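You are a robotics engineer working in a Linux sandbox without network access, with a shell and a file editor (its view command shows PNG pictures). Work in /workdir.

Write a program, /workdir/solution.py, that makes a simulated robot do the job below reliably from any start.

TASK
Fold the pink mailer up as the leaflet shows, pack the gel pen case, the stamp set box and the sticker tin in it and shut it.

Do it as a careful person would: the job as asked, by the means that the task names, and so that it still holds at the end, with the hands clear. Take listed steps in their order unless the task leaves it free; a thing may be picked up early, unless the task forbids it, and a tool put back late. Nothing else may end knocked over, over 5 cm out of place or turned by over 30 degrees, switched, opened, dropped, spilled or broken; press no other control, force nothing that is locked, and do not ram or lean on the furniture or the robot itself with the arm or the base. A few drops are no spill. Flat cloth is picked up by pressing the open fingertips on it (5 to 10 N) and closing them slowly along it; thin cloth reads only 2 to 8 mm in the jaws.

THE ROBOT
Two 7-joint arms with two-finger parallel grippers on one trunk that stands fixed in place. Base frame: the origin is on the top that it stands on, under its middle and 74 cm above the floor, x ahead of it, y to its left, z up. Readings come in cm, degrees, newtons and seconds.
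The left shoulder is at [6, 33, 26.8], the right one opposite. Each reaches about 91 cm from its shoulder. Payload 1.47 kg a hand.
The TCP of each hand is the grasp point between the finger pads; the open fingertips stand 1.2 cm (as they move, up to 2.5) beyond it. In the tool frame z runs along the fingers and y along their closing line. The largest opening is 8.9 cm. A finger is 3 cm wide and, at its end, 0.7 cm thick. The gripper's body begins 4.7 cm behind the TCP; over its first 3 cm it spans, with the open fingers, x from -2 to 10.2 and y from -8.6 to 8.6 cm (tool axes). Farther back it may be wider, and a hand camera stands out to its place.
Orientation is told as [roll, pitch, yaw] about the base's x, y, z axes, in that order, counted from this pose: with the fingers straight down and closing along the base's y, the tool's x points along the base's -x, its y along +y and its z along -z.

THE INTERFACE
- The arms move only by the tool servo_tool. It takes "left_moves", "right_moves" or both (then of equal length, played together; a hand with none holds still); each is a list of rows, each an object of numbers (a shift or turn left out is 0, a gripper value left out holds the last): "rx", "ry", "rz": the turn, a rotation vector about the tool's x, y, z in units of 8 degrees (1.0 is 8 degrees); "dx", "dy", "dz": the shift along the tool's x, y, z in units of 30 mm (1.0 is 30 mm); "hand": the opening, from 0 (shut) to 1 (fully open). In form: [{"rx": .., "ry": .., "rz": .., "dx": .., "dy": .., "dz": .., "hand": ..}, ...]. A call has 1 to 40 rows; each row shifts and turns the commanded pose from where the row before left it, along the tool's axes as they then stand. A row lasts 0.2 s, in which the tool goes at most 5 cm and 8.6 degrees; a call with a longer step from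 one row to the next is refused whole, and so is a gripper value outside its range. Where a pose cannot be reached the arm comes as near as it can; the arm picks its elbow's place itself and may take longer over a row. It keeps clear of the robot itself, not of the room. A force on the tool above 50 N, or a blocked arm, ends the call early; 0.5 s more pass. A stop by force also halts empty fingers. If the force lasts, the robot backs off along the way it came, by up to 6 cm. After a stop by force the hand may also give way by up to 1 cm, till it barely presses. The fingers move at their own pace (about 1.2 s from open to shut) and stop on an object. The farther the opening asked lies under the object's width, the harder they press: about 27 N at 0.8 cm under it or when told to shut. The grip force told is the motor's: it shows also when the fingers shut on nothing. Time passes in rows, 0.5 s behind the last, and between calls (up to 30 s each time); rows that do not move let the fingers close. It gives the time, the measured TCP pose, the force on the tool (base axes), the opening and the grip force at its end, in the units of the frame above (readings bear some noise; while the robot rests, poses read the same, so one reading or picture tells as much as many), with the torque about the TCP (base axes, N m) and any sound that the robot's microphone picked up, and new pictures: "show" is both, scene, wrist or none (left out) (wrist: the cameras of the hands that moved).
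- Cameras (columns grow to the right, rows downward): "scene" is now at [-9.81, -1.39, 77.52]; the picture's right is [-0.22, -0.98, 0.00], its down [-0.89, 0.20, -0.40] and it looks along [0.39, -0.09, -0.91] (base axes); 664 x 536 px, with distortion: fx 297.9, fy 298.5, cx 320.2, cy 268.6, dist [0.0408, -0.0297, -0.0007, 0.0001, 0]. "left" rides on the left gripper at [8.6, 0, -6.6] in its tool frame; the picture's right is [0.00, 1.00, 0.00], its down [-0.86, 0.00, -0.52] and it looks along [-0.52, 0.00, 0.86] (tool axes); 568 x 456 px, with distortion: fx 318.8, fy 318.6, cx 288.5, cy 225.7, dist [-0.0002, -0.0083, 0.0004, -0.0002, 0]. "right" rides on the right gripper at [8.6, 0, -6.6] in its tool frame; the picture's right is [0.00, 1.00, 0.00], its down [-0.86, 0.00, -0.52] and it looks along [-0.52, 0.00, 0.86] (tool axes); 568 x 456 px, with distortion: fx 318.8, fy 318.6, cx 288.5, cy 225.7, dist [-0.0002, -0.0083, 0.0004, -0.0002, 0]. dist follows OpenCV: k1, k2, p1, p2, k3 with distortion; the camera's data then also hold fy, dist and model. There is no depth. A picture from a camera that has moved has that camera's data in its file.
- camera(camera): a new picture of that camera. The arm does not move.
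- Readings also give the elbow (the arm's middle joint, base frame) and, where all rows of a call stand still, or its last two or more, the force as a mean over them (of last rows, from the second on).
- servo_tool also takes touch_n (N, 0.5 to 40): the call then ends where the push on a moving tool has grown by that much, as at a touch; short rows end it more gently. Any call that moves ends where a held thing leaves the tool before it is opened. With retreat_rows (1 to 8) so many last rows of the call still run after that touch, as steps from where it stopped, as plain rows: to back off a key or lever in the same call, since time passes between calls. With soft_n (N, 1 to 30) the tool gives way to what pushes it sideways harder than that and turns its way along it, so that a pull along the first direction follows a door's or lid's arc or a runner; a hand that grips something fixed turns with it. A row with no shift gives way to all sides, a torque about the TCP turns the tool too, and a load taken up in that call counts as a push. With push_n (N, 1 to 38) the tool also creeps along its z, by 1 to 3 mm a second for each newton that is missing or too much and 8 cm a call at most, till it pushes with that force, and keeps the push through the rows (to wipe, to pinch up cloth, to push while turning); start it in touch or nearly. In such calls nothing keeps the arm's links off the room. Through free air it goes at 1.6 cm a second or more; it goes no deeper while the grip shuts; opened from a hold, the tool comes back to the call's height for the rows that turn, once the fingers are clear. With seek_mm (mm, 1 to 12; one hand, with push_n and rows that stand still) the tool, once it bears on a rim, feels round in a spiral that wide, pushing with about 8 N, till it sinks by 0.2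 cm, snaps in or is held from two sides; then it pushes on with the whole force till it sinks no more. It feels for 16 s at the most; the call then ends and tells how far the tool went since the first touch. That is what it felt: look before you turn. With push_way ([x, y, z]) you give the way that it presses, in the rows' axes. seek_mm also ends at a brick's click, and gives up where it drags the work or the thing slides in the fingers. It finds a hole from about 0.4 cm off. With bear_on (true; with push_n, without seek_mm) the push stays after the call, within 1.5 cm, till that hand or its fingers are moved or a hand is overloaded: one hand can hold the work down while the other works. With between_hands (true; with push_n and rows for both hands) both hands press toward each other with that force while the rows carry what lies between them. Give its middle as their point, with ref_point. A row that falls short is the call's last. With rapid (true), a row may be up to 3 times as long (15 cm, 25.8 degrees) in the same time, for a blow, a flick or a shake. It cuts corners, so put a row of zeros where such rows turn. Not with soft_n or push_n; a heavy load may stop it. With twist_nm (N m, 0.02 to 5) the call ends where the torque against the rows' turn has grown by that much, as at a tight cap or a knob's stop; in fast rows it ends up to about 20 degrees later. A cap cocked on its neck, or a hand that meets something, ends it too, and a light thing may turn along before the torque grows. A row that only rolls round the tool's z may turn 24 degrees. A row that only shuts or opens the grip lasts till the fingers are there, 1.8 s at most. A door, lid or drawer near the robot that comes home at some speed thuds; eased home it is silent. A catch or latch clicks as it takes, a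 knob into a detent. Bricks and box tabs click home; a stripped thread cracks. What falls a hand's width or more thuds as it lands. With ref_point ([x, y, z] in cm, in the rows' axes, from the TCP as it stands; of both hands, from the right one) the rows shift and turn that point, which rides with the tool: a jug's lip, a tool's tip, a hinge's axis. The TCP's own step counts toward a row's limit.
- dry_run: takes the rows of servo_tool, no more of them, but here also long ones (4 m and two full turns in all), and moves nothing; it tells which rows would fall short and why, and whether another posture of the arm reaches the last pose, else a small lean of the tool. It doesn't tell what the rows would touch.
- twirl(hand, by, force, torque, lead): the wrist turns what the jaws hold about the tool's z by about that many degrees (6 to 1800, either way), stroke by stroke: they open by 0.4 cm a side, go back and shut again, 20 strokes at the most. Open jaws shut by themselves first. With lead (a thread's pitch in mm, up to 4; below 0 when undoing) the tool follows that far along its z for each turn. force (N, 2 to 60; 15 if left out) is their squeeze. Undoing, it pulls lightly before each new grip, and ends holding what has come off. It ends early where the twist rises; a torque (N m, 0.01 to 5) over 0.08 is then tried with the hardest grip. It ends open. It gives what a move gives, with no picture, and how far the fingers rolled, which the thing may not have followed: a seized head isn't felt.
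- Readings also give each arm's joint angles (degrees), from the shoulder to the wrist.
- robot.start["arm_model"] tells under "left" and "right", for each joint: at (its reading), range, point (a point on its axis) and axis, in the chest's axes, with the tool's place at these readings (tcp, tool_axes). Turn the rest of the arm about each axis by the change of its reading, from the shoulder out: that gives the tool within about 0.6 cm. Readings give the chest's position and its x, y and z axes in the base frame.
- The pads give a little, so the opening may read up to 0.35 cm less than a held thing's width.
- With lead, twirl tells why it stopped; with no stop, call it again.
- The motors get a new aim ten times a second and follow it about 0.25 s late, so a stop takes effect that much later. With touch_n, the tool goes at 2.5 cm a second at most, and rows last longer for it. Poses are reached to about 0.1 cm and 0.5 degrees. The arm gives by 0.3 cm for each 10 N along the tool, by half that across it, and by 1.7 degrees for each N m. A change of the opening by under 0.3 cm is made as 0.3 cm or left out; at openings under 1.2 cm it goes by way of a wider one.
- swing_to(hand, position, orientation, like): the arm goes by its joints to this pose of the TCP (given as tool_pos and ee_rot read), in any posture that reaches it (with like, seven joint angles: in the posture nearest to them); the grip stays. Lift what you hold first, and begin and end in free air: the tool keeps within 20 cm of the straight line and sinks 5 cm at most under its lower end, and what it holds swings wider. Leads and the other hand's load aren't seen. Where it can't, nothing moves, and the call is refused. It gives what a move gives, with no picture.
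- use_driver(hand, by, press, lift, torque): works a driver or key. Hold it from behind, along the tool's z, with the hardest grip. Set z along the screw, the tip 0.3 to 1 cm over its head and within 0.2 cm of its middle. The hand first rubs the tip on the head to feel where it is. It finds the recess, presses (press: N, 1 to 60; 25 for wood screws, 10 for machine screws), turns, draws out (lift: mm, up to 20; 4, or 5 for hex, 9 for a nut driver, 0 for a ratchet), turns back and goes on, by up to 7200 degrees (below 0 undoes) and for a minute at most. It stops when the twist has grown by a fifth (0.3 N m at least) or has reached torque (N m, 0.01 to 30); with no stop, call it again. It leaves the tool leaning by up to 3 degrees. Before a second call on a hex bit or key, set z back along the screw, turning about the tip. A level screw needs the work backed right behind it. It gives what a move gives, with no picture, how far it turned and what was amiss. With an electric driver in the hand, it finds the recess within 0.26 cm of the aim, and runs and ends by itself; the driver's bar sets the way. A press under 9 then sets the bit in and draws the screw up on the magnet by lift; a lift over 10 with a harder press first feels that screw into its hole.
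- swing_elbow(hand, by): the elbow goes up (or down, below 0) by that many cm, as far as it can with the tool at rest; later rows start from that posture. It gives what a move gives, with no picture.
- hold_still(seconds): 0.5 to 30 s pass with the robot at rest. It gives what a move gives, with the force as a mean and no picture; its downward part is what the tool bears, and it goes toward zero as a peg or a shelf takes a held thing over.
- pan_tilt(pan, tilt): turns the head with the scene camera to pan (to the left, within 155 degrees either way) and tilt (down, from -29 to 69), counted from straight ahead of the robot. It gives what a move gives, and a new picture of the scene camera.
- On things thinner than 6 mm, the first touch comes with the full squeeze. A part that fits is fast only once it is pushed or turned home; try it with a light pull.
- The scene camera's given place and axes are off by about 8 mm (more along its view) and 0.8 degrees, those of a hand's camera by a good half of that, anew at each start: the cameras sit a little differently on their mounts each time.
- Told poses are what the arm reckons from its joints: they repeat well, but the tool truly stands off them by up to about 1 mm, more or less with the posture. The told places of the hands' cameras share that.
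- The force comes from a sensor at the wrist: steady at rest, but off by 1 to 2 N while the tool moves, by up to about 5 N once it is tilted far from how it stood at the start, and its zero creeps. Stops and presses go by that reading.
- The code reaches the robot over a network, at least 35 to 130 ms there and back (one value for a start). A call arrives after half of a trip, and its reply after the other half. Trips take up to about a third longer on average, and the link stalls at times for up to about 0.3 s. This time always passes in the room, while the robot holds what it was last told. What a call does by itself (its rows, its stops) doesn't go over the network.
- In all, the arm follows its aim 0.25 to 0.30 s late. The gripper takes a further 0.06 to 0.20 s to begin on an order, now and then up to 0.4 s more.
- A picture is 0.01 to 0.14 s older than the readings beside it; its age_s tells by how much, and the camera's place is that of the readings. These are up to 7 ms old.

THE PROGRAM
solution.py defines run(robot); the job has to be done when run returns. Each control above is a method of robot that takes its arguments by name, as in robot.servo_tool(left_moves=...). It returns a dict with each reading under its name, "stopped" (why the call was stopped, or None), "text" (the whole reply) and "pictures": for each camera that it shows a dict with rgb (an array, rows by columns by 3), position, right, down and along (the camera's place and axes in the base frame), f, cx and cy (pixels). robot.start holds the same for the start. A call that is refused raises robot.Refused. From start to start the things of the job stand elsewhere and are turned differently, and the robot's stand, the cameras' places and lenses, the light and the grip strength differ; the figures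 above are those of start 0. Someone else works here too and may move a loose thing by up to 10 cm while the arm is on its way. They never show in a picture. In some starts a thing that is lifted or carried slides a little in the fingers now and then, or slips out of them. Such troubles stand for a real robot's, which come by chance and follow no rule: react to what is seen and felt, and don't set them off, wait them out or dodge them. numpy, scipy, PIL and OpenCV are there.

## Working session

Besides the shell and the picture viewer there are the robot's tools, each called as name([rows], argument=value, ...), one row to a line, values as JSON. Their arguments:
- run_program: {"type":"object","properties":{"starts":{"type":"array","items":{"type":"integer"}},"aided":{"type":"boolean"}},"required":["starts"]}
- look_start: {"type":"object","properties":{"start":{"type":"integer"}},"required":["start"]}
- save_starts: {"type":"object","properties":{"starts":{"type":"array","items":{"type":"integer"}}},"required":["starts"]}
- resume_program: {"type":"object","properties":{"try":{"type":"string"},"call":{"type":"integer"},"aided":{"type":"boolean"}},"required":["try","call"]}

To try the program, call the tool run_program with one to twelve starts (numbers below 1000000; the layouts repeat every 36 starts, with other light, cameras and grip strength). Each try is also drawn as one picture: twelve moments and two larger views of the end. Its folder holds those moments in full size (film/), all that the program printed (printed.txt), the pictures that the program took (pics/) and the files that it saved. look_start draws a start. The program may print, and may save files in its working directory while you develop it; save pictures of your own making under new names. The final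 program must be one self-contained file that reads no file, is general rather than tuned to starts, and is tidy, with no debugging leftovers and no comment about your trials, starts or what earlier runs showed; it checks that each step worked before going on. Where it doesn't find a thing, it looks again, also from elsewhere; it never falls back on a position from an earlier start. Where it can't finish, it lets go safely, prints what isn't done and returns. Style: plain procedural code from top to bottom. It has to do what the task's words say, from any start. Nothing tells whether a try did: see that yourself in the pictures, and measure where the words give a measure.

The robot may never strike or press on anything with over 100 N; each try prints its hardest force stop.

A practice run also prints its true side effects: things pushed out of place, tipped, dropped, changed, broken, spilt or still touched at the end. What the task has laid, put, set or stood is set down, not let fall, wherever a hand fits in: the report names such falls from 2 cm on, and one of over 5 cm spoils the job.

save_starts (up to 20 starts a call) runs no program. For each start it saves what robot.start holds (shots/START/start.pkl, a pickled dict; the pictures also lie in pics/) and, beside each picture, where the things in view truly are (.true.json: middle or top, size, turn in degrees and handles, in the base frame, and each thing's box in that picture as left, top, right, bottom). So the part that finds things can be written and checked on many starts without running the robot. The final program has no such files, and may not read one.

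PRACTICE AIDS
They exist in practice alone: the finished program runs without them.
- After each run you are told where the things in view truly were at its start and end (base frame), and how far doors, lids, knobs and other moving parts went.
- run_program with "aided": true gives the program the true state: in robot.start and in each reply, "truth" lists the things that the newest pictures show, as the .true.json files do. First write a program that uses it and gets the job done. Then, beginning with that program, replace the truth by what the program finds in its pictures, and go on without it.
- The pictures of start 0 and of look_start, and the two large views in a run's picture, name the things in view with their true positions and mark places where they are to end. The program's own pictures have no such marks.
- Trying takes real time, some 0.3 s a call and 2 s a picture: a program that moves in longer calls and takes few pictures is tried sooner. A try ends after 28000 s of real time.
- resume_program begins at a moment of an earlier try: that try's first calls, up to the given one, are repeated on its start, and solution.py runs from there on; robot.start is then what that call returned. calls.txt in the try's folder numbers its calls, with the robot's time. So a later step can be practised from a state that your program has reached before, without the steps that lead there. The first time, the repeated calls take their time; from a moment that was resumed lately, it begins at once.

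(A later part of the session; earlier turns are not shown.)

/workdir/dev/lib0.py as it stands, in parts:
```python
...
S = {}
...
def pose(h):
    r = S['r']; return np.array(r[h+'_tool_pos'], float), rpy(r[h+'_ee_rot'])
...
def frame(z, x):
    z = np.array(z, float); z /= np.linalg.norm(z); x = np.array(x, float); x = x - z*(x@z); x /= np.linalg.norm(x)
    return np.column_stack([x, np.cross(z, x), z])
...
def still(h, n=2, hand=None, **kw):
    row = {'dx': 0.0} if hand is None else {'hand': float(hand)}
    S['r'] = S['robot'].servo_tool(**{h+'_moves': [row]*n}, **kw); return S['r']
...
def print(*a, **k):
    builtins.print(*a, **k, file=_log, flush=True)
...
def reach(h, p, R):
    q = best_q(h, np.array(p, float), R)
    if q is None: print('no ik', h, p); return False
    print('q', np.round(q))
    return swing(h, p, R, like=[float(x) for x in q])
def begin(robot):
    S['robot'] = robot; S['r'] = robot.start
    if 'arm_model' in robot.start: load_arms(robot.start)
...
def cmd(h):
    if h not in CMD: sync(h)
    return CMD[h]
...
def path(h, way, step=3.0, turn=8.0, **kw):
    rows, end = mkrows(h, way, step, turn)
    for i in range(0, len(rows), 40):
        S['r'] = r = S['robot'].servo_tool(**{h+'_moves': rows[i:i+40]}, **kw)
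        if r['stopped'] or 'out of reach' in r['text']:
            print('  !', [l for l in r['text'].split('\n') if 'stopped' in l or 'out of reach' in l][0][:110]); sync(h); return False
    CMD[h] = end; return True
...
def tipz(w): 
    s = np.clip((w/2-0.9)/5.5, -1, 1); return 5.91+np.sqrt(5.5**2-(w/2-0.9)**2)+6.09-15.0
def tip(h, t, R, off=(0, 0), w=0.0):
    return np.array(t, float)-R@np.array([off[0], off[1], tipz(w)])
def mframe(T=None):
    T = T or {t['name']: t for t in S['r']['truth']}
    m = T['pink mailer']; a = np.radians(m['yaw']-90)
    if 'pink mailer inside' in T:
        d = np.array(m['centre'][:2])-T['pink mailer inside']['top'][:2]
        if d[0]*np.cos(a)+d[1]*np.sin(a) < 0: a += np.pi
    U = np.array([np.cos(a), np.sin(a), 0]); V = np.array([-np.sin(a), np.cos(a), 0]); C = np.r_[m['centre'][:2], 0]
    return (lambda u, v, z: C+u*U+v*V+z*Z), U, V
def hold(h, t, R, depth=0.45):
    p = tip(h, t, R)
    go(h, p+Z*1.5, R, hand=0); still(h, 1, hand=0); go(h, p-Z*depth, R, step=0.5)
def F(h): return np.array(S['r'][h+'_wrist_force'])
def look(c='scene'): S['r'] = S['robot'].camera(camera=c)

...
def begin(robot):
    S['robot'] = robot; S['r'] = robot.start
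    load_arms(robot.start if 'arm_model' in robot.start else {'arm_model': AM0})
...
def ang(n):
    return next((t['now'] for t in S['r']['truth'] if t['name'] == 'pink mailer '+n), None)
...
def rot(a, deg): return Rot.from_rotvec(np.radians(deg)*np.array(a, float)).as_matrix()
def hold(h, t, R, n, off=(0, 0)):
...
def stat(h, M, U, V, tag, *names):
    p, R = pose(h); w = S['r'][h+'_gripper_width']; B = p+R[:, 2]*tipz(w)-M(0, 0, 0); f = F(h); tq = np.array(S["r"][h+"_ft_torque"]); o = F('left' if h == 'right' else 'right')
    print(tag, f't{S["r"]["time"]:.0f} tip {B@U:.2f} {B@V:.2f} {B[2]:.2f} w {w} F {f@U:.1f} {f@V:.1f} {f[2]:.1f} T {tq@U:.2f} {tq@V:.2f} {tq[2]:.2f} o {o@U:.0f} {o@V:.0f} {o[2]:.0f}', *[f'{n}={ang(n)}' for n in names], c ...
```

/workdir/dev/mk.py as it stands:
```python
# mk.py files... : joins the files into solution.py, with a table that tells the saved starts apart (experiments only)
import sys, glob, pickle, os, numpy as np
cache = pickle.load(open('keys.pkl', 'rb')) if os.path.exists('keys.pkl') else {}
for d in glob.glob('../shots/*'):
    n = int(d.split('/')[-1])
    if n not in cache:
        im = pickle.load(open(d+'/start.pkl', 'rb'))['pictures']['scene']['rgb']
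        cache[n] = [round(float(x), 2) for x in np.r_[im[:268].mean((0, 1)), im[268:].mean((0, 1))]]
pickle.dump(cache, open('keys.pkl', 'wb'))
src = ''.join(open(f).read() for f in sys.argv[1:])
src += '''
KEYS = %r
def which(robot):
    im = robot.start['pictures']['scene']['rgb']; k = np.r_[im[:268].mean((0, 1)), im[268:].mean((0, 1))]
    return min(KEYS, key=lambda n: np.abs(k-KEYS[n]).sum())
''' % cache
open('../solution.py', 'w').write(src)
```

View /workdir/runs/017_start37/film.png

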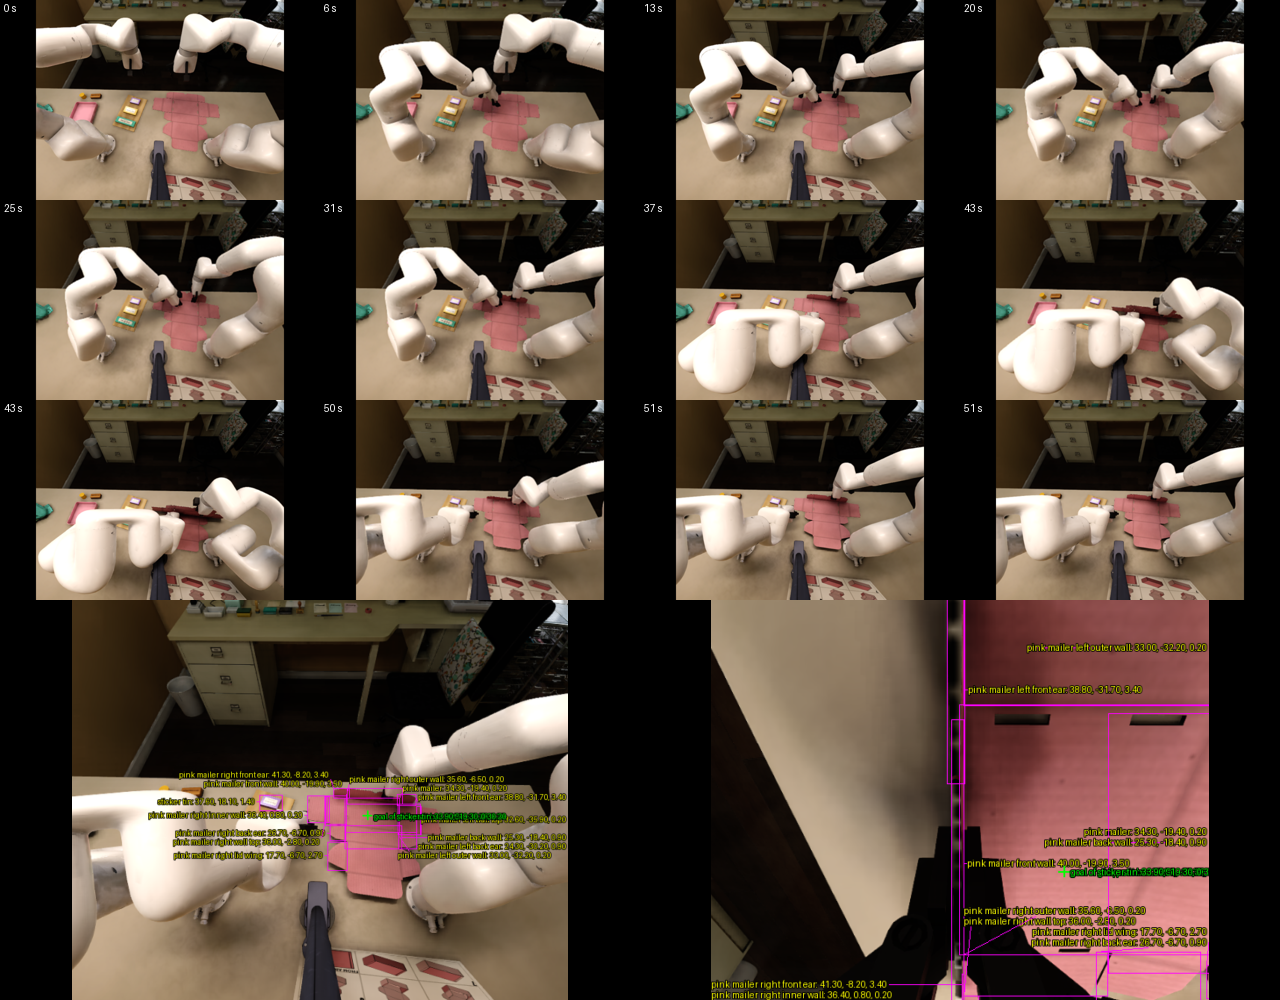

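```bash
cd /workdir/runs; cut -c1-140 017_start37/calls.txt | sed -n 10,40p
cd ../dev; cat > e12.py <<'EOF'
def run(robot):
    begin(robot); h = 'right'; v = -4.5
    M, U, V = mframe()
    st = lambda tag: stat(h, M, U, V, tag, 'front wall')
    R = frame(-Z, -V)
    def P(a, r=5.2):
        t = np.radians(a); e = np.array([5.75+0.15*np.sin(t), 0.15-0.15*np.cos(t)])+r*np.array([np.cos(t), np.sin(t)])
        if a < 90: e = np.array([5.75+6.65*np.cos(t)+0.15, 6.65*np.sin(t)-1.5])
        return M(e[0]-4.44, v, e[1])-R[:, 2]*1.2, R, 1
    def sweep(a, b): path(h, [P(x) for x in np.linspace(a, b, int(abs(a-b)/12)+2)[1:]])
    st('start'); sweep(88, 30); st('free'); S['r'] = robot.hold_still(seconds=5); st('5s')
    for top, wait in [(90, 0), (90, 10), (110, 0), (110, 10), (130, 0), (130, 10)]:
        sweep(30, 70); st(' at70'); sweep(70, top); st(f'top{top}')
        if wait: S['r'] = robot.hold_still(seconds=wait); st(' waited')
        sweep(top, top-12); st(' -12'); sweep(top-12, top-24); st(' -24'); sweep(top-24, 30); st(' free')
    S['r'] = robot.hold_still(seconds=20); st('20s')
EOF
python3 mk.py lib0.py e12.py
```

```text
10 19.8 s servo_tool
11 21.0 s servo_tool
12 22.4 s servo_tool
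13 24.0 s servo_tool
14 25.4 s servo_tool
15 27.0 s servo_tool
16 29.4 s servo_tool
17 30.1 s servo_tool
18 31.1 s servo_tool
19 33.4 s servo_tool
20 34.4 s servo_tool
21 35.4 s servo_tool
22 36.2 s servo_tool
23 37.0 s servo_tool
24 37.0 s camera
25 38.5 s servo_tool
26 39.9 s servo_tool
27 41.2 s servo_tool
28 42.6 s servo_tool
29 42.7 s camera
30 44.1 s servo_tool
31 44.9 s servo_tool
32 46.9 s servo_tool
33 49.6 s servo_tool
34 49.7 s camera
35 50.7 s servo_tool
36 50.8 s camera
```

resume_program(try="runs/017_start37", call=15, aided=true)

```text
start 37: the program ran to its end; ended at 125 s after 36 calls; force stops 0; side effects: order box is still touched; picture: runs/018_start37/film.png
truly, at the start (base frame, cm): pink mailer middle [34.3, -18.9, 0.2], turned 84.0 degrees; gel pen case middle [21.3, 22.8, 1.4], turned 74.0 degrees; pink mailer inside top [33.9, -18.8, 0.3], turned 84.0 degrees; stamp set box middle [29.5, 20.4, 1.5], turned 74.0 degrees; sticker tin middle [37.6, 18.1, 1.4], turned 74.0 degrees; order board middle [29.5, 20.4, 0.3], turned 74.0 degrees; pink mailer right inner wall middle [36.6, 1.2, 0.2], turned to 0.0 degrees (shut 90.0, open 0.0); pink mailer right outer wall middle [35.8, -6.0, 0.2], turned to -0.0 degrees (shut 90.0, open 0.0); pink mailer right front ear middle [44.5, -8.2, 0.2], turned to -0.0 degrees (shut 90.0, open 0.0); pink mailer right wall top middle [36.2, -2.4, 0.2], turned to 0.0 degrees (shut 90.0, open 0.0); pink mailer front wall middle [43.3, -19.9, 0.2], turned to 0.0 degrees (shut 90.0, open 0.0); pink mailer right back ear middle [26.7, -6.2, 0.2], turned to 0.0 degrees (shut 90.0, open 0.0); pink mailer back wall middle [25.2, -17.9, 0.2], turned to -0.0 degrees (shut 90.0, open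 0.0); pink mailer right lid wing middle [17.6, -6.0, 0.2], turned to 0.0 degrees (shut 90.0, open 0.0); pink mailer left front ear middle [41.9, -31.6, 0.2], turned to -0.0 degrees (shut 90.0, open 0.0); pink mailer left outer wall middle [32.8, -31.8, 0.2], turned to -0.0 degrees (shut 90.0, open 0.0)
truly, at the end (base frame, cm): pink mailer middle [32.3, -18.1, 0.2], turned 64.0 degrees; gel pen case middle [21.3, 22.8, 1.4], turned 74.0 degrees; pink mailer inside top [32.0, -17.9, 0.3], turned 64.0 degrees; stamp set box middle [29.5, 20.4, 1.5], turned 74.0 degrees; sticker tin middle [37.6, 18.1, 1.4], turned 74.0 degrees; pink mailer front wall middle [39.4, -21.5, 2.7], turned to 51.4 degrees (shut 90.0, open 0.0); pink mailer right outer wall middle [38.0, -6.4, 0.2], turned to 0.1 degrees (shut 90.0, open 0.0); pink mailer right front ear middle [44.5, -10.9, 2.7], turned to 0.0 degrees (shut 90.0, open 0.0); pink mailer left front ear middle [34.1, -32.1, 2.7], turned to -0.0 degrees (shut 90.0, open 0.0); pink mailer back wall middle [24.1, -14.1, 0.2], turned to 0.0 degrees (shut 90.0, open 0.0); pink mailer right wall top middle [39.6, -3.1, 0.2], turned to -0.0 degrees (shut 90.0, open 0.0); pink mailer right back ear middle [29.4, -3.5, 0.2], turned to 0.1 degrees (shut 90.0, open 0.0); pink mailer left outer wall middle [26.6, -29.7, 0.2], turned to 0.1 degrees (shut 90.0, open 0.0); pink mailer right inner wall middle [41.2, 0.1, 0.2], turned to -0.0 degrees (shut 90.0, open 0.0); pink mailer left wall top middle [25.0, -33.0, 0.2], turned to -0.0 degrees (shut 90.0, open 0.0); pink mailer left back ear middle [19.1, -24.8, 0.2], turned to 0.0 degrees (shut 90.0, open 0.0)
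truly, parts that move: pink mailer right inner wall turns from 90 (shut) to 0 (open) degrees: 0 at the start, 0 to 0 on the way, -0 at the end; pink mailer right outer wall turns from 90 (shut) to 0 (open) degrees: -0 at the start, -0 to 0.1 on the way, 0.1 at the end; pink mailer right front ear turns from 90 (shut) to 0 (open) degrees: -0 at the start, -0 to -0 on the way, 0 at the end; pink mailer right wall top turns from 90 (shut) to 0 (open) degrees: 0 at the start, 0 to 0 on the way, -0 at the end; pink mailer front wall turns from 90 (shut) to 0 (open) degrees: 0 at the start, 0 to 89.3 on the way, 51.4 at the end; pink mailer right back ear turns from 90 (shut) to 0 (open) degrees: 0 at the start, 0 to 0.1 on the way, 0.1 at the end; pink mailer back wall turns from 90 (shut) to 0 (open) degrees: -0 at the start, -0 to 0.1 on the way, 0 at the end; pink mailer right lid wing turns from 90 (shut) to 0 (open) degrees: 0 at the start, 0 to 0 on the way, 0 at the end
```

```bash
cd /workdir/runs; ls -d 018*; grep -v '^q \|swing' 018*/log.txt | cut -c1-120
```

```text
018_start37
start t27 tip 2.19 -4.39 3.93 w 8.88 F 3.2 1.0 1.8 T 0.00 -0.03 0.00 o -6 4 21 front wall=83.5 ([34.1, -19.0, 0.2], 82.0
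free t29 tip 7.04 -4.51 1.59 w 8.88 F -0.1 0.2 -0.1 T -0.02 -0.02 0.00 o -7 4 21 front wall=39.9 ([34.1, -19.0, 0.2], 82
5s t34 tip 7.03 -4.49 1.62 w 8.88 F -0.2 0.1 -0.1 T -0.01 -0.03 0.00 o -6 4 21 front wall=39.9 ([34.1, -19.0, 0.2], 82.0
 at70 t36 tip 3.65 -4.53 4.60 w 8.88 F 2.3 0.6 0.3 T -0.04 -0.03 0.00 o -6 4 21 front wall=70.8 ([34.1, -19.0, 0.2], 82.
top90 t36 tip 1.50 -4.71 5.09 w 8.88 F 8.1 -3.3 -3.4 T -0.05 0.21 -0.27 o -7 2 21 front wall=85.8 ([33.8, -19.1, 0.2], 8
 -12 t38 tip 2.62 -4.54 4.78 w 8.88 F 1.2 0.1 -1.1 T -0.04 0.01 -0.03 o -7 3 21 front wall=76.1 ([33.8, -19.1, 0.2], 80.
 -24 t38 tip 4.09 -4.53 4.33 w 8.88 F 0.7 0.6 -0.7 T -0.06 0.00 0.00 o -7 3 21 front wall=63.1 ([33.8, -19.1, 0.2], 80.0
 free t40 tip 7.04 -4.51 1.61 w 8.88 F -0.1 0.4 -0.1 T -0.05 -0.02 0.00 o -7 2 21 front wall=42.5 ([33.8, -19.1, 0.2], 8
 at70 t41 tip 3.67 -4.53 4.60 w 8.88 F 2.4 1.3 1.0 T -0.04 -0.06 0.00 o -6 2 20 front wall=66.8 ([33.8, -19.1, 0.2], 80.
top90 t42 tip 1.47 -4.54 5.11 w 8.88 F 7.2 -0.3 -2.3 T -0.06 0.12 -0.14 o -7 2 21 front wall=85.6 ([33.8, -19.1, 0.2], 8
 waited t53 tip 1.40 -4.60 5.11 w 8.88 F 5.8 -1.3 -1.6 T -0.03 0.10 -0.16 o -7 2 20 front wall=85.7 ([33.7, -19.1, 0.2],
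 -12 t54 tip 2.71 -4.52 4.73 w 8.88 F 0.9 -0.3 -0.8 T -0.03 0.02 -0.03 o -6 2 20 front wall=74.7 ([33.7, -19.1, 0.2], 79
 -24 t55 tip 4.03 -4.52 4.36 w 8.88 F 0.5 0.2 -0.6 T -0.03 0.01 -0.02 o -6 2 20 front wall=62.6 ([33.8, -19.1, 0.2], 79.
 free t56 tip 7.12 -4.55 1.57 w 8.88 F -0.3 0.3 -0.2 T -0.04 -0.07 0.00 o -6 2 20 front wall=49.1 ([33.8, -19.1, 0.2], 7
 at70 t58 tip 3.69 -4.44 4.58 w 8.88 F 2.2 0.4 1.1 T 0.01 -0.05 -0.03 o -6 2 20 front wall=65.9 ([33.8, -19.1, 0.2], 79.
top110 t59 tip 0.01 -4.69 5.07 w 8.92 F 11.7 -6.1 0.7 T -0.04 0.00 -0.45 o -12 4 23 front wall=87.2 ([32.9, -18.6, 0.2],
 -12 t60 tip 0.58 -4.52 5.06 w 8.88 F 1.3 -0.9 -0.8 T -0.02 0.02 -0.08 o -11 4 23 front wall=83.2 ([32.9, -18.6, 0.2], 7
 -24 t61 tip 1.88 -4.48 4.92 w 8.88 F 1.1 -0.7 0.4 T -0.03 -0.03 -0.06 o -10 4 23 front wall=72.0 ([32.9, -18.6, 0.2], 7
 free t62 tip 7.13 -4.52 1.60 w 8.88 F -0.1 0.2 -0.2 T -0.03 -0.02 0.01 o -6 1 20 front wall=49.4 ([33.1, -18.7, 0.2], 7
 at70 t64 tip 3.75 -4.51 4.57 w 8.88 F 2.0 0.1 1.0 T -0.00 -0.07 -0.04 o -6 2 20 front wall=56.4 ([33.1, -18.7, 0.2], 73
top110 t65 tip -0.04 -4.55 5.06 w 8.92 F 9.4 -3.1 1.4 T -0.00 -0.04 -0.28 o -9 3 21 front wall=87.1 ([32.9, -18.6, 0.2],
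 waited t76 tip -0.10 -4.56 5.08 w 8.92 F 8.2 -3.4 1.9 T 0.00 -0.09 -0.28 o -9 3 21 front wall=87.2 ([32.9, -18.6, 0.2],
 -12 t77 tip 0.58 -4.53 5.04 w 8.88 F 0.9 -0.9 -0.7 T -0.03 -0.01 -0.07 o -8 2 21 front wall=81.8 ([32.9, -18.6, 0.2], 7
 -24 t78 tip 1.89 -4.52 4.90 w 8.88 F 1.0 0.2 0.0 T -0.02 -0.04 -0.01 o -8 2 21 front wall=70.4 ([32.9, -18.6, 0.2], 71.
 free t79 tip 7.13 -4.50 1.54 w 8.88 F 0.1 0.3 -0.1 T -0.04 -0.02 0.00 o -8 2 21 front wall=50.1 ([32.9, -18.6, 0.2], 71
 at70 t81 tip 3.69 -4.51 4.55 w 8.88 F 1.2 0.5 0.1 T -0.00 -0.04 0.00 o -7 2 21 front wall=53.3 ([32.9, -18.6, 0.2], 71.
top130 t83 tip -1.32 -4.47 4.54 w 8.92 F 11.9 -4.9 6.5 T 0.07 -0.26 -0.41 o -14 6 24 front wall=89.2 ([32.2, -18.0, 0.2]
 -12 t84 tip -1.20 -4.57 4.54 w 8.88 F 1.6 -0.5 0.4 T -0.03 -0.02 -0.06 o -11 5 24 front wall=87.9 ([32.2, -18.0, 0.2], 
 -24 t85 tip -0.09 -4.52 4.97 w 8.88 F 0.9 -0.1 -1.0 T -0.06 -0.01 -0.05 o -10 4 23 front wall=79.5 ([32.3, -18.1, 0.2],
 free t87 tip 7.13 -4.46 1.53 w 8.88 F -0.2 0.3 -0.2 T -0.04 -0.04 0.00 o -9 4 22 front wall=50.5 ([32.4, -18.1, 0.2], 6
 at70 t88 tip 3.61 -4.46 4.43 w 8.88 F -0.2 0.2 -0.5 T -0.03 -0.02 0.00 o -9 3 22 front wall=50.5 ([32.4, -18.1, 0.2], 6
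top130 t90 tip -1.29 -4.42 4.49 w 8.92 F 11.9 -3.3 5.6 T 0.02 -0.18 -0.34 o -10 4 22 front wall=89.0 ([32.3, -18.1, 0.2]
 waited t100 tip -1.37 -4.47 4.47 w 8.92 F 10.2 -3.2 6.4 T 0.07 -0.23 -0.30 o -10 4 22 front wall=89.3 ([32.2, -18.0, 0.
 -12 t101 tip -1.11 -4.62 4.48 w 8.88 F 1.6 -1.2 0.0 T -0.02 0.03 -0.09 o -9 3 22 front wall=87.0 ([32.2, -18.0, 0.2], 6
 -24 t103 tip -0.04 -4.54 4.94 w 8.88 F 1.1 -0.5 -0.6 T -0.02 0.02 -0.04 o -8 3 22 front wall=78.3 ([32.2, -18.0, 0.2], 
 free t105 tip 7.18 -4.47 1.56 w 8.88 F -0.1 0.2 -0.1 T -0.03 -0.02 0.00 o -8 3 22 front wall=51.4 ([32.3, -18.0, 0.2], 
20s t125 tip 7.14 -4.46 1.57 w 8.88 F -0.2 0.2 -0.3 T -0.03 -0.03 0.00 o -7 2 21 front wall=51.4 ([32.3, -18.1, 0.2], 64
```

```bash
cd /workdir/dev; cat > e12.py <<'EOF'
def run(robot):
    begin(robot); h = 'right'; v = -4.5
    M, U, V = mframe()
    st = lambda tag: stat(h, M, U, V, tag, 'front wall')
    R = frame(-Z, -V); p, RL = pose('left')
    path(h, [(cmd(h)[0]+U*7+Z*3, R), (cmd(h)[0]+U*7+Z*8, R, 0)]); 
    path('left', [(p+Z*2, RL), (p+Z*2-U*8+V*2, RL)]); M, U, V = mframe()
    hold('left', M(-8, 7, 0.3), RL, 25, off=(1.4, 0)); look(); M, U, V = mframe()
    def P(a, r=5.3):
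        t = np.radians(a); e = np.array([5.75+0.15*np.sin(t), 0.15-0.15*np.cos(t)])+r*np.array([np.cos(t), np.sin(t)])
        if a < 90: e = np.array([5.75+6.65*np.cos(t)+0.15, 6.65*np.sin(t)-1.0])
        return tip(h, M(e[0]+0.65, v, e[1]), R), R, 0
    def sweep(a, b): path(h, [P(x) for x in np.linspace(a, b, int(abs(a-b)/12)+2)[1:]])
    path(h, [P(25)]); st('start')
    for top, wait in [(110, 0), (130, 0), (150, 0), (150, 0), (150, 10), (175, 0), (175, 20)]:
        sweep(45, 90); st(' at90'); sweep(90, top); st(f'top{top}')
        if wait: S['r'] = robot.hold_still(seconds=wait); st(' waited')
        sweep(top, top-20); st(' -20'); sweep(top-20, 45); st(' free')
    S['r'] = robot.hold_still(seconds=30); st('30s')
EOF
python3 mk.py lib0.py e12.py
```

```text
(no output)
```

resume_program(try="runs/017_start37", call=15, aided=true)

```text
start 37: the program ran to its end; ended at 141 s after 38 calls; force stops 0; side effects: order box back is still touched; picture: runs/019_start37/film.png
truly, at the start (base frame, cm): pink mailer middle [34.3, -18.9, 0.2], turned 84.0 degrees; gel pen case middle [21.3, 22.8, 1.4], turned 74.0 degrees; pink mailer inside top [33.9, -18.8, 0.3], turned 84.0 degrees; stamp set box middle [29.5, 20.4, 1.5], turned 74.0 degrees; sticker tin middle [37.6, 18.1, 1.4], turned 74.0 degrees; order board middle [29.5, 20.4, 0.3], turned 74.0 degrees; pink mailer right inner wall middle [36.6, 1.2, 0.2], turned to 0.0 degrees (shut 90.0, open 0.0); pink mailer right outer wall middle [35.8, -6.0, 0.2], turned to -0.0 degrees (shut 90.0, open 0.0); pink mailer right front ear middle [44.5, -8.2, 0.2], turned to -0.0 degrees (shut 90.0, open 0.0); pink mailer right wall top middle [36.2, -2.4, 0.2], turned to 0.0 degrees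 (shut 90.0, open 0.0); pink mailer front wall middle [43.3, -19.9, 0.2], turned to 0.0 degrees (shut 90.0, open 0.0); pink mailer right back ear middle [26.7, -6.2, 0.2], turned to 0.0 degrees (shut 90.0, open 0.0); pink mailer back wall middle [25.2, -17.9, 0.2], turned to -0.0 degrees (shut 90.0, open 0.0); pink mailer right lid wing middle [17.6, -6.0, 0.2], turned to 0.0 degrees (shut 90.0, open 0.0); pink mailer left front ear middle [41.9, -31.6, 0.2], turned to -0.0 degrees (shut 90.0, open 0.0); pink mailer left outer wall middle [32.8, -31.8, 0.2], turned to -0.0 degrees (shut 90.0, open 0.0)
truly, at the end (base frame, cm): pink mailer middle [34.2, -19.4, 0.2], turned 82.0 degrees; gel pen case middle [21.3, 22.8, 1.4], turned 74.0 degrees; pink mailer inside top [33.8, -19.3, 0.3], turned 82.0 degrees; stamp set box middle [29.5, 20.4, 1.5], turned 74.0 degrees; sticker tin middle [37.6, 18.1, 1.4], turned 74.0 degrees; pink mailer right back ear middle [27.1, -6.4, 0.2], turned to 0.3 degrees (shut 90.0, open 0.0); pink mailer front wall middle [42.8, -20.6, 1.7], turned to 27.7 degrees (shut 90.0, open 0.0); pink mailer back wall middle [25.2, -18.0, 0.2], turned to 0.1 degrees (shut 90.0, open 0.0); pink mailer left front ear middle [41.0, -32.3, 1.7], turned to -0.0 degrees (shut 90.0, open 0.0); pink mailer right outer wall middle [36.1, -6.5, 0.2], turned to 0.2 degrees (shut 90.0, open 0.0); pink mailer right lid wing middle [18.0, -5.9, 0.2], turned to 0.3 degrees (shut 90.0, open 0.0); pink mailer lid middle [16.4, -16.7, 0.2], turned to 0.1 degrees (shut 90.0, open 0.0); pink mailer right wall top middle [36.7, -2.9, 0.2], turned to -0.0 degrees (shut 90.0, open 0.0); pink mailer left outer wall middle [32.3, -32.2, 0.2], turned to 0.0 degrees (shut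 90.0, open 0.0); pink mailer right front ear middle [44.5, -8.9, 1.7], turned to 0.0 degrees (shut 90.0, open 0.0); pink mailer left wall top middle [31.8, -35.8, 0.2], turned to -0.0 degrees (shut 90.0, open 0.0)
truly, parts that move: pink mailer right inner wall turns from 90 (shut) to 0 (open) degrees: 0 at the start, 0 to 0 on the way, -0 at the end; pink mailer right outer wall turns from 90 (shut) to 0 (open) degrees: -0 at the start, -0 to 0.2 on the way, 0.2 at the end; pink mailer right front ear turns from 90 (shut) to 0 (open) degrees: -0 at the start, -0 to -0 on the way, 0 at the end; pink mailer right wall top turns from 90 (shut) to 0 (open) degrees: 0 at the start, 0 to 0 on the way, -0 at the end; pink mailer front wall turns from 90 (shut) to 0 (open) degrees: 0 at the start, 0 to 83.5 on the way, 27.7 at the end; pink mailer right back ear turns from 90 (shut) to 0 (open) degrees: 0 at the start, 0 to 0.3 on the way, 0.3 at the end; pink mailer back wall turns from 90 (shut) to 0 (open) degrees: -0 at the start, -0 to 0.1 on the way, 0.1 at the end; pink mailer right lid wing turns from 90 (shut) to 0 (open) degrees: 0 at the start, 0 to 0.3 on the way, 0.3 at the end
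```

```bash
cd /workdir/runs; grep -v '^q \|swing' 019*/log.txt | cut -c1-130
```

```text
hold left [-4.2  7.4 21.9] -0.6685714285714286
start t35 tip 12.40 -4.51 1.59 w 0.0 F -0.7 -0.1 0.7 T -0.03 -0.01 0.00 o -8 9 40 front wall=11.3 ([34.2, -19.1, 0.2], 82.0, 0)
 at90 t36 tip 6.34 -4.48 5.26 w 0.0 F -0.0 0.2 -0.3 T -0.02 -0.00 0.00 o -8 10 41 front wall=27.6 ([34.2, -19.1, 0.2], 82.0, 0)
top110 t38 tip 4.52 -4.53 5.00 w 0.0 F -0.2 0.2 -0.1 T -0.03 -0.03 0.00 o -8 10 41 front wall=27.6 ([34.2, -19.1, 0.2], 82.0, 0)
 -20 t38 tip 6.40 -4.50 5.26 w 0.0 F 0.0 0.4 0.1 T -0.06 -0.01 0.00 o -8 9 40 front wall=27.6 ([34.2, -19.1, 0.2], 82.0, 0)
 free t40 tip 11.14 -4.49 3.57 w 0.0 F -0.1 0.3 -0.1 T -0.03 -0.02 0.00 o -8 10 41 front wall=27.6 ([34.2, -19.1, 0.2], 82.0, 0)
 at90 t41 tip 6.31 -4.52 5.25 w 0.0 F 0.1 0.3 -0.3 T -0.04 0.01 0.00 o -7 9 40 front wall=27.6 ([34.2, -19.1, 0.2], 82.0, 0)
top130 t43 tip 2.86 -4.54 4.12 w 0.0 F -0.1 0.2 -0.1 T -0.03 -0.01 0.00 o -8 9 40 front wall=27.6 ([34.2, -19.1, 0.2], 82.0, 0)
 -20 t44 tip 4.51 -4.58 4.98 w 0.0 F -0.2 0.5 -0.3 T -0.08 -0.04 0.00 o -7 9 40 front wall=27.6 ([34.2, -19.1, 0.2], 82.0, 0)
 free t45 tip 11.06 -4.52 3.52 w 0.0 F -0.0 0.3 -0.2 T -0.04 -0.02 0.01 o -7 9 40 front wall=27.6 ([34.2, -19.1, 0.2], 82.0, 0)
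 at90 t47 tip 6.36 -4.50 5.30 w 0.0 F 0.1 0.2 -0.2 T -0.03 0.02 0.00 o -8 10 41 front wall=27.6 ([34.2, -19.1, 0.2], 82.0, 0)
top150 t49 tip 1.69 -4.53 2.78 w 0.0 F -0.0 0.2 -0.1 T -0.02 -0.00 0.00 o -7 9 40 front wall=27.6 ([34.2, -19.2, 0.2], 82.0, 0)
 -20 t50 tip 2.89 -4.56 4.13 w 0.0 F -0.2 0.2 -0.3 T -0.04 -0.04 0.00 o -7 9 40 front wall=27.6 ([34.2, -19.2, 0.2], 82.0, 0)
 free t52 tip 11.05 -4.50 3.47 w 0.0 F -0.1 0.2 -0.2 T -0.05 -0.03 0.01 o -7 9 40 front wall=27.6 ([34.2, -19.2, 0.2], 82.0, 0)
 at90 t53 tip 6.36 -4.52 5.27 w 0.0 F -0.0 0.2 -0.3 T -0.02 0.01 -0.01 o -7 8 40 front wall=27.6 ([34.2, -19.2, 0.2], 82.0, 0)
top150 t55 tip 1.64 -4.52 2.81 w 0.0 F -0.1 -0.0 -0.2 T -0.01 -0.01 0.00 o -7 9 40 front wall=27.6 ([34.2, -19.2, 0.2], 82.0, 0)
 -20 t56 tip 2.87 -4.51 4.15 w 0.0 F -0.2 0.3 -0.3 T -0.05 -0.03 0.00 o -7 9 40 front wall=27.6 ([34.2, -19.2, 0.2], 82.0, 0)
 free t58 tip 11.11 -4.52 3.49 w 0.0 F -0.0 0.3 -0.3 T -0.04 -0.02 0.00 o -7 8 40 front wall=27.6 ([34.2, -19.2, 0.2], 82.0, 0)
 at90 t60 tip 6.32 -4.55 5.24 w 0.0 F -0.0 0.3 -0.2 T -0.03 -0.00 0.00 o -7 8 40 front wall=27.6 ([34.2, -19.2, 0.2], 82.0, 0)
top150 t61 tip 1.63 -4.56 2.79 w 0.0 F 0.0 -0.1 -0.4 T 0.02 0.01 0.00 o -7 8 40 front wall=27.6 ([34.2, -19.2, 0.2], 82.0, 0)
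 waited t72 tip 1.66 -4.55 2.81 w 0.0 F -0.0 0.1 -0.3 T -0.02 -0.00 0.01 o -6 8 39 front wall=27.6 ([34.2, -19.2, 0.2], 82.0, 0)
 -20 t73 tip 2.85 -4.57 4.20 w 0.0 F -0.3 0.4 -0.3 T -0.05 -0.04 0.00 o -6 8 39 front wall=27.6 ([34.2, -19.2, 0.2], 82.0, 0)
 free t75 tip 11.05 -4.51 3.53 w 0.0 F -0.5 0.3 -0.1 T -0.05 -0.07 0.00 o -6 8 39 front wall=27.6 ([34.2, -19.2, 0.2], 82.0, 0)
 at90 t76 tip 6.32 -4.48 5.27 w 0.0 F -0.1 0.2 -0.3 T -0.03 -0.01 0.00 o -6 7 39 front wall=27.6 ([34.2, -19.2, 0.2], 82.0, 0)
top175 t79 tip 0.89 -4.50 0.64 w 0.0 F -0.0 0.1 -0.1 T -0.02 -0.01 0.00 o -6 8 39 front wall=27.6 ([34.2, -19.2, 0.2], 82.0, 0)
 -20 t80 tip 1.48 -4.51 2.43 w 0.0 F -0.1 0.3 -0.6 T -0.05 -0.02 -0.01 o -6 8 39 front wall=27.6 ([34.2, -19.3, 0.2], 82.0, 0)
 free t82 tip 11.08 -4.45 3.49 w 0.0 F -0.2 0.4 -0.2 T -0.08 -0.04 0.00 o -6 8 39 front wall=27.6 ([34.2, -19.3, 0.2], 82.0, 0)
 at90 t84 tip 6.33 -4.51 5.31 w 0.0 F -0.0 0.3 -0.2 T -0.05 -0.01 0.00 o -6 8 39 front wall=27.6 ([34.2, -19.3, 0.2], 82.0, 0)
top175 t86 tip 0.82 -4.53 0.67 w 0.0 F -0.4 0.4 0.2 T -0.04 -0.05 0.00 o -6 7 39 front wall=27.6 ([34.2, -19.3, 0.2], 82.0, 0)
 waited t106 tip 0.91 -4.50 0.67 w 0.0 F -0.3 0.3 -0.2 T -0.03 -0.05 0.00 o -5 7 38 front wall=27.6 ([34.2, -19.3, 0.2], 82.0, 0)
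 -20 t107 tip 1.44 -4.55 2.40 w 0.0 F -0.1 0.2 -0.6 T -0.03 -0.01 -0.01 o -6 7 38 front wall=27.6 ([34.2, -19.3, 0.2], 82.0, 0)
 free t110 tip 11.08 -4.52 3.53 w 0.0 F 0.1 0.2 -0.3 T -0.04 -0.01 -0.01 o -6 7 38 front wall=27.7 ([34.2, -19.3, 0.2], 82.0, 0)
30s t140 tip 11.03 -4.51 3.54 w 0.0 F -0.0 0.3 -0.4 T -0.04 -0.01 -0.01 o -5 6 38 front wall=27.7 ([34.2, -19.4, 0.2], 82.0, 0)
```

```bash
cd /workdir/dev; python3 - <<'EOF'
s=open('e12.py').read()
s=s.replace("path(h, [P(25)]); st('start')","path(h, [(P(10)[0]+U*2+Z*6, R), (P(10)[0]+U*2+Z, R), P(30), P(45)]); st('start')")
s=s.replace("sweep(45, 90); st(' at90'); sweep(90, top);","sweep(45, top);").replace("sweep(top, top-20); st(' -20'); sweep(top-20, 45)","sweep(top, 45)")
s=s.replace("(175, 0), (175, 20)","(175, 0), (175, 3), (175, 20)")
open('e12.py','w').write(s)
EOF
python3 mk.py lib0.py e12.py
```

```text
(no output)
```

resume_program(try="runs/017_start37", call=15, aided=true)

```text
start 37: the program ran to its end; ended at 140 s after 27 calls; force stops 0; side effects: order box back is still touched; picture: runs/020_start37/film.png
truly, at the start (base frame, cm): pink mailer middle [34.3, -18.9, 0.2], turned 84.0 degrees; gel pen case middle [21.3, 22.8, 1.4], turned 74.0 degrees; pink mailer inside top [33.9, -18.8, 0.3], turned 84.0 degrees; stamp set box middle [29.5, 20.4, 1.5], turned 74.0 degrees; sticker tin middle [37.6, 18.1, 1.4], turned 74.0 degrees; order board middle [29.5, 20.4, 0.3], turned 74.0 degrees; pink mailer right inner wall middle [36.6, 1.2, 0.2], turned to 0.0 degrees (shut 90.0, open 0.0); pink mailer right outer wall middle [35.8, -6.0, 0.2], turned to -0.0 degrees (shut 90.0, open 0.0); pink mailer right front ear middle [44.5, -8.2, 0.2], turned to -0.0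 degrees (shut 90.0, open 0.0); pink mailer right wall top middle [36.2, -2.4, 0.2], turned to 0.0 degrees (shut 90.0, open 0.0); pink mailer front wall middle [43.3, -19.9, 0.2], turned to 0.0 degrees (shut 90.0, open 0.0); pink mailer right back ear middle [26.7, -6.2, 0.2], turned to 0.0 degrees (shut 90.0, open 0.0); pink mailer back wall middle [25.2, -17.9, 0.2], turned to -0.0 degrees (shut 90.0, open 0.0); pink mailer right lid wing middle [17.6, -6.0, 0.2], turned to 0.0 degrees (shut 90.0, open 0.0); pink mailer left front ear middle [41.9, -31.6, 0.2], turned to -0.0 degrees (shut 90.0, open 0.0); pink mailer left outer wall middle [32.8, -31.8, 0.2], turned to -0.0 degrees (shut 90.0, open 0.0)
truly, at the end (base frame, cm): pink mailer middle [33.9, -19.6, 0.2], turned 80.0 degrees; gel pen case middle [21.3, 22.8, 1.4], turned 74.0 degrees; pink mailer inside top [33.5, -19.5, 0.3], turned 80.0 degrees; stamp set box middle [29.5, 20.4, 1.5], turned 74.0 degrees; sticker tin middle [37.6, 18.1, 1.4], turned 74.0 degrees; pink mailer right back ear middle [27.2, -6.4, 0.2], turned to 0.8 degrees (shut 90.0, open 0.0); pink mailer front wall middle [39.1, -20.6, 3.5], turned to 97.1 degrees (shut 90.0, open 0.0); pink mailer back wall middle [24.9, -17.9, 0.2], turned to 0.1 degrees (shut 90.0, open 0.0); pink mailer left front ear middle [38.8, -31.8, 3.6], turned to -43.5 degrees (shut 90.0, open 0.0); pink mailer right outer wall middle [36.2, -6.9, 0.2], turned to 0.2 degrees (shut 90.0, open 0.0); pink mailer right lid wing middle [18.1, -5.6, 0.2], turned to 0.4 degrees (shut 90.0, open 0.0); pink mailer lid middle [16.1, -16.3, 0.2], turned to 0.1 degrees (shut 90.0, open 0.0); pink mailer right wall top middle [36.9, -3.2, 0.2], turned to -0.0 degrees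 (shut 90.0, open 0.0); pink mailer right front ear middle [42.9, -10.0, 3.6], turned to -43.5 degrees (shut 90.0, open 0.0); pink mailer left outer wall middle [31.5, -32.3, 0.2], turned to 0.0 degrees (shut 90.0, open 0.0); pink mailer left wall top middle [30.9, -36.0, 0.2], turned to -0.1 degrees (shut 90.0, open 0.0)
truly, parts that move: pink mailer right inner wall turns from 90 (shut) to 0 (open) degrees: 0 at the start, 0 to 0 on the way, -0 at the end; pink mailer right outer wall turns from 90 (shut) to 0 (open) degrees: -0 at the start, -0 to 1.2 on the way, 0.2 at the end; pink mailer right front ear turns from 90 (shut) to 0 (open) degrees: -0 at the start, -76.1 to -0 on the way, -43.5 at the end; pink mailer right wall top turns from 90 (shut) to 0 (open) degrees: 0 at the start, 0 to 0 on the way, -0 at the end; pink mailer front wall turns from 90 (shut) to 0 (open) degrees: 0 at the start, 0 to 162 on the way, 97.1 at the end; pink mailer right back ear turns from 90 (shut) to 0 (open) degrees: 0 at the start, 0 to 0.8 on the way, 0.8 at the end; pink mailer back wall turns from 90 (shut) to 0 (open) degrees: -0 at the start, -0 to 4.8 on the way, 0.1 at the end; pink mailer right lid wing turns from 90 (shut) to 0 (open) degrees: 0 at the start, 0 to 0.4 on the way, 0.4 at the end
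```

```bash
cd /workdir/runs; grep -v '^q \|swing' 020*/log.txt | cut -c1-118
```

```text
hold left [-4.2  7.4 21.9] -0.6685714285714286
start t36 tip 11.17 -4.53 3.55 w 0.0 F 1.7 1.1 0.2 T -0.02 0.02 -0.01 o -8 9 40 front wall=51.6 ([34.2, -19.1, 0.3], 8
top110 t38 tip 4.64 -4.53 5.05 w 0.0 F 3.4 0.5 0.5 T -0.02 -0.03 -0.01 o -8 10 41 front wall=112.8 ([34.1, -19.1, 0.6]
 free t39 tip 11.12 -4.48 3.53 w 0.0 F -0.2 0.3 -0.1 T -0.05 -0.04 0.01 o -8 10 41 front wall=55.2 ([34.2, -19.1, 0.2]
top130 t42 tip 3.03 -4.52 4.24 w 0.0 F 3.5 0.5 0.8 T -0.01 -0.08 -0.01 o -8 10 41 front wall=131.8 ([34.1, -19.1, 0.6]
 free t44 tip 11.10 -4.53 3.50 w 0.0 F -0.1 0.2 0.1 T -0.03 -0.01 -0.01 o -8 9 41 front wall=65.7 ([34.2, -19.1, 0.2],
top150 t46 tip 2.49 -4.47 3.36 w 0.0 F 12.4 -3.7 5.8 T -0.07 -0.22 -0.02 o -7 9 40 front wall=139.7 ([34.1, -19.2, 0.2
 free t49 tip 11.16 -4.53 3.56 w 0.0 F -0.0 0.1 0.0 T -0.03 -0.01 0.00 o -8 9 40 front wall=71.9 ([34.1, -19.2, 0.2], 
top150 t51 tip 2.47 -4.51 3.31 w 0.0 F 11.9 -3.6 5.7 T -0.10 -0.19 0.01 o -8 9 40 front wall=139.6 ([34.0, -19.3, 0.2]
 free t54 tip 11.14 -4.51 3.54 w 0.0 F -0.0 0.1 -0.2 T -0.03 -0.00 0.00 o -8 9 40 front wall=75.1 ([34.0, -19.3, 0.2],
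top150 t56 tip 2.38 -4.49 3.37 w 0.0 F 10.9 -3.6 6.4 T -0.09 -0.15 0.02 o -7 9 40 front wall=139.7 ([34.0, -19.3, 0.2]
 waited t66 tip 2.11 -4.54 3.14 w 0.0 F 7.7 -3.0 4.2 T -0.09 -0.14 -0.01 o -7 8 40 front wall=143.0 ([34.0, -19.4, 0.2
 free t69 tip 11.12 -4.54 3.50 w 0.0 F -0.0 0.2 -0.1 T -0.04 -0.02 0.00 o -7 8 40 front wall=85.0 ([34.0, -19.4, 0.2],
top175 t72 tip 2.16 -4.30 2.73 w 0.0 F 4.6 -7.6 42.7 T -0.13 0.24 0.05 o -7 8 39 front wall=145.3 ([34.0, -19.4, 0.2],
 free t74 tip 11.11 -4.51 3.53 w 0.0 F -0.1 0.2 -0.3 T -0.03 -0.03 0.00 o -7 8 40 front wall=85.6 ([33.9, -19.5, 0.2],
top175 t77 tip 2.07 -4.32 2.61 w 0.0 F 1.6 -7.9 42.3 T -0.14 0.23 0.02 o -7 8 39 front wall=146.1 ([33.9, -19.5, 0.2],
 waited t81 tip 1.85 -4.27 2.01 w 0.0 F 3.9 -2.8 27.5 T -0.02 -0.02 -0.02 o -7 8 39 front wall=154.3 ([33.9, -19.5, 0.
 free t84 tip 11.11 -4.53 3.49 w 0.0 F -0.1 0.2 -0.3 T -0.04 -0.03 0.00 o -7 7 38 front wall=89.7 ([33.9, -19.5, 0.2],
top175 t86 tip 1.92 -4.27 2.31 w 0.0 F 3.2 -6.4 35.3 T 0.01 -0.03 0.04 o -7 7 39 front wall=150.1 ([33.9, -19.5, 0.2],
 waited t107 tip 1.59 -4.30 1.51 w 0.0 F 3.9 -0.1 17.2 T 0.02 -0.07 -0.02 o -7 7 39 front wall=162.0 ([33.9, -19.5, 0.
 free t110 tip 11.13 -4.51 3.54 w 0.0 F -0.2 0.3 -0.4 T -0.02 -0.05 0.00 o -7 7 39 front wall=97.2 ([33.9, -19.5, 0.2]
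30s t140 tip 11.13 -4.51 3.50 w 0.0 F -0.0 0.2 -0.3 T -0.03 -0.00 0.00 o -6 6 38 front wall=97.1 ([33.9, -19.6, 0.2], 
```

```bash
cd /workdir/dev; cat > e13.py <<'EOF'
def padpose(M, U, V, u, v, z, tau, roll, yaw, w=8.88):
    # the low corner of the outer pad goes to (u, v); z is the height of the finger's lowest point
    R = rot(Z, yaw)@rot(V, tau)@rot(U, roll)@frame(-Z, -V); s = np.sign(R[:, 1]@U); sx = -np.sign(R[2, 0]) if roll else 0
    c = R@np.array([1.5*sx, s*w/2, tipz(w)-0.15])
    low = min((R@np.array([x*1.3, s*(w/2+y), tipz(w)-0.3]))[2] for x in (-1, 1) for y in (0, 0.6))-0.3
    p = M(u, v, 0)-c; p[2] = z-low
    return p, R, w/8.88
def study(robot, trials):
    M, U, V = mframe(); h = 'right'; v = -4.0
    RL = frame(-Z-0.6*V, V)
    reach('left', tip('left', M(-1, 5, 6), RL), RL); still('left', 1, hand=0)
    p, R, _ = padpose(M, U, V, 13.4, v, 7, 3, 0, 0); reach(h, p, R); look()
    hold('left', M(-1, 5, 0.3), RL, 30, off=(1.4, 0))
    for tau, roll, yaw, z0, push, step in trials:
        M, U, V = mframe(); P = lambda u, z: padpose(M, U, V, u, v, z, tau, roll, yaw)
        path(h, [P(13.2, 2.5), P(12.8, 0.5)]); path(h, [P(12.7, z0)], step=0.25); f0 = F(h); a0 = ang('front wall'); za = pose(h)[0][2]-P(0, 0)[0][2]
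        path(h, [P(12.4-push, z0)], step=step); f1 = F(h); a1 = ang('front wall'); z1 = pose(h)[0][2]-P(0, 0)[0][2]
        path(h, [P(12.3-push, 0.9)], step=0.5); f2 = F(h); a2 = ang('front wall'); z2 = pose(h)[0][2]-P(0, 0)[0][2]
        E = lambda a: 6.65*np.sin(np.radians(a))
        print((tau, roll, yaw, z0, push, step), f'down z{za:.2f} Fz{f0[2]:.1f} a{a0} | N{f1@U:.1f} Fz{f1[2]:.1f} slip {z1-E(a1):.2f} | N{f2@U:.1f} a{a2} slip {z2-E(a2):.2f}')
        path(h, [P(13.2, 1.0)])
def run(robot):
    begin(robot); k = which(robot); print('start', k)
    study(robot, {1: [(3, 0, 0, 0.0, 0.9, 0.5), (3, 0, 0, -0.08, 0.9, 0.15), (3, 25, 0, 0.0, 0.9, 0.3), (3, 25, 12, 0.0, 0.9, 0.3), (3, 25, -12, 0.0, 0.9, 0.3), (3, 0, 0, 0.0, 0.9, 0.5), (3, 25, 12, 0.06, 0.9, 0.3), (3, 25, -12, 0.06, 0.9, 0.3), (3, 0, 0, 0.06, 0.9, 0.3)],
      37: [(3, 35, 12, 0.0, 0.7, 0.3), (3, 35, -12, 0.0, 0.7, 0.3), (8, 25, 12, 0.0, 0.7, 0.3), (8, 25, -12, 0.0, 0.7, 0.3), (3, 25, 25, 0.0, 0.7, 0.3), (3, 25, -25, 0.0, 0.7, 0.3), (3, 25, 12, -0.08, 0.7, 0.3), (3, 25, -12, -0.08, 0.7, 0.3), (3, 0, 0, 0.0, 0.7, 0.3)]}[k])
EOF
python3 mk.py lib0.py e13.py
```

```text
(no output)
```

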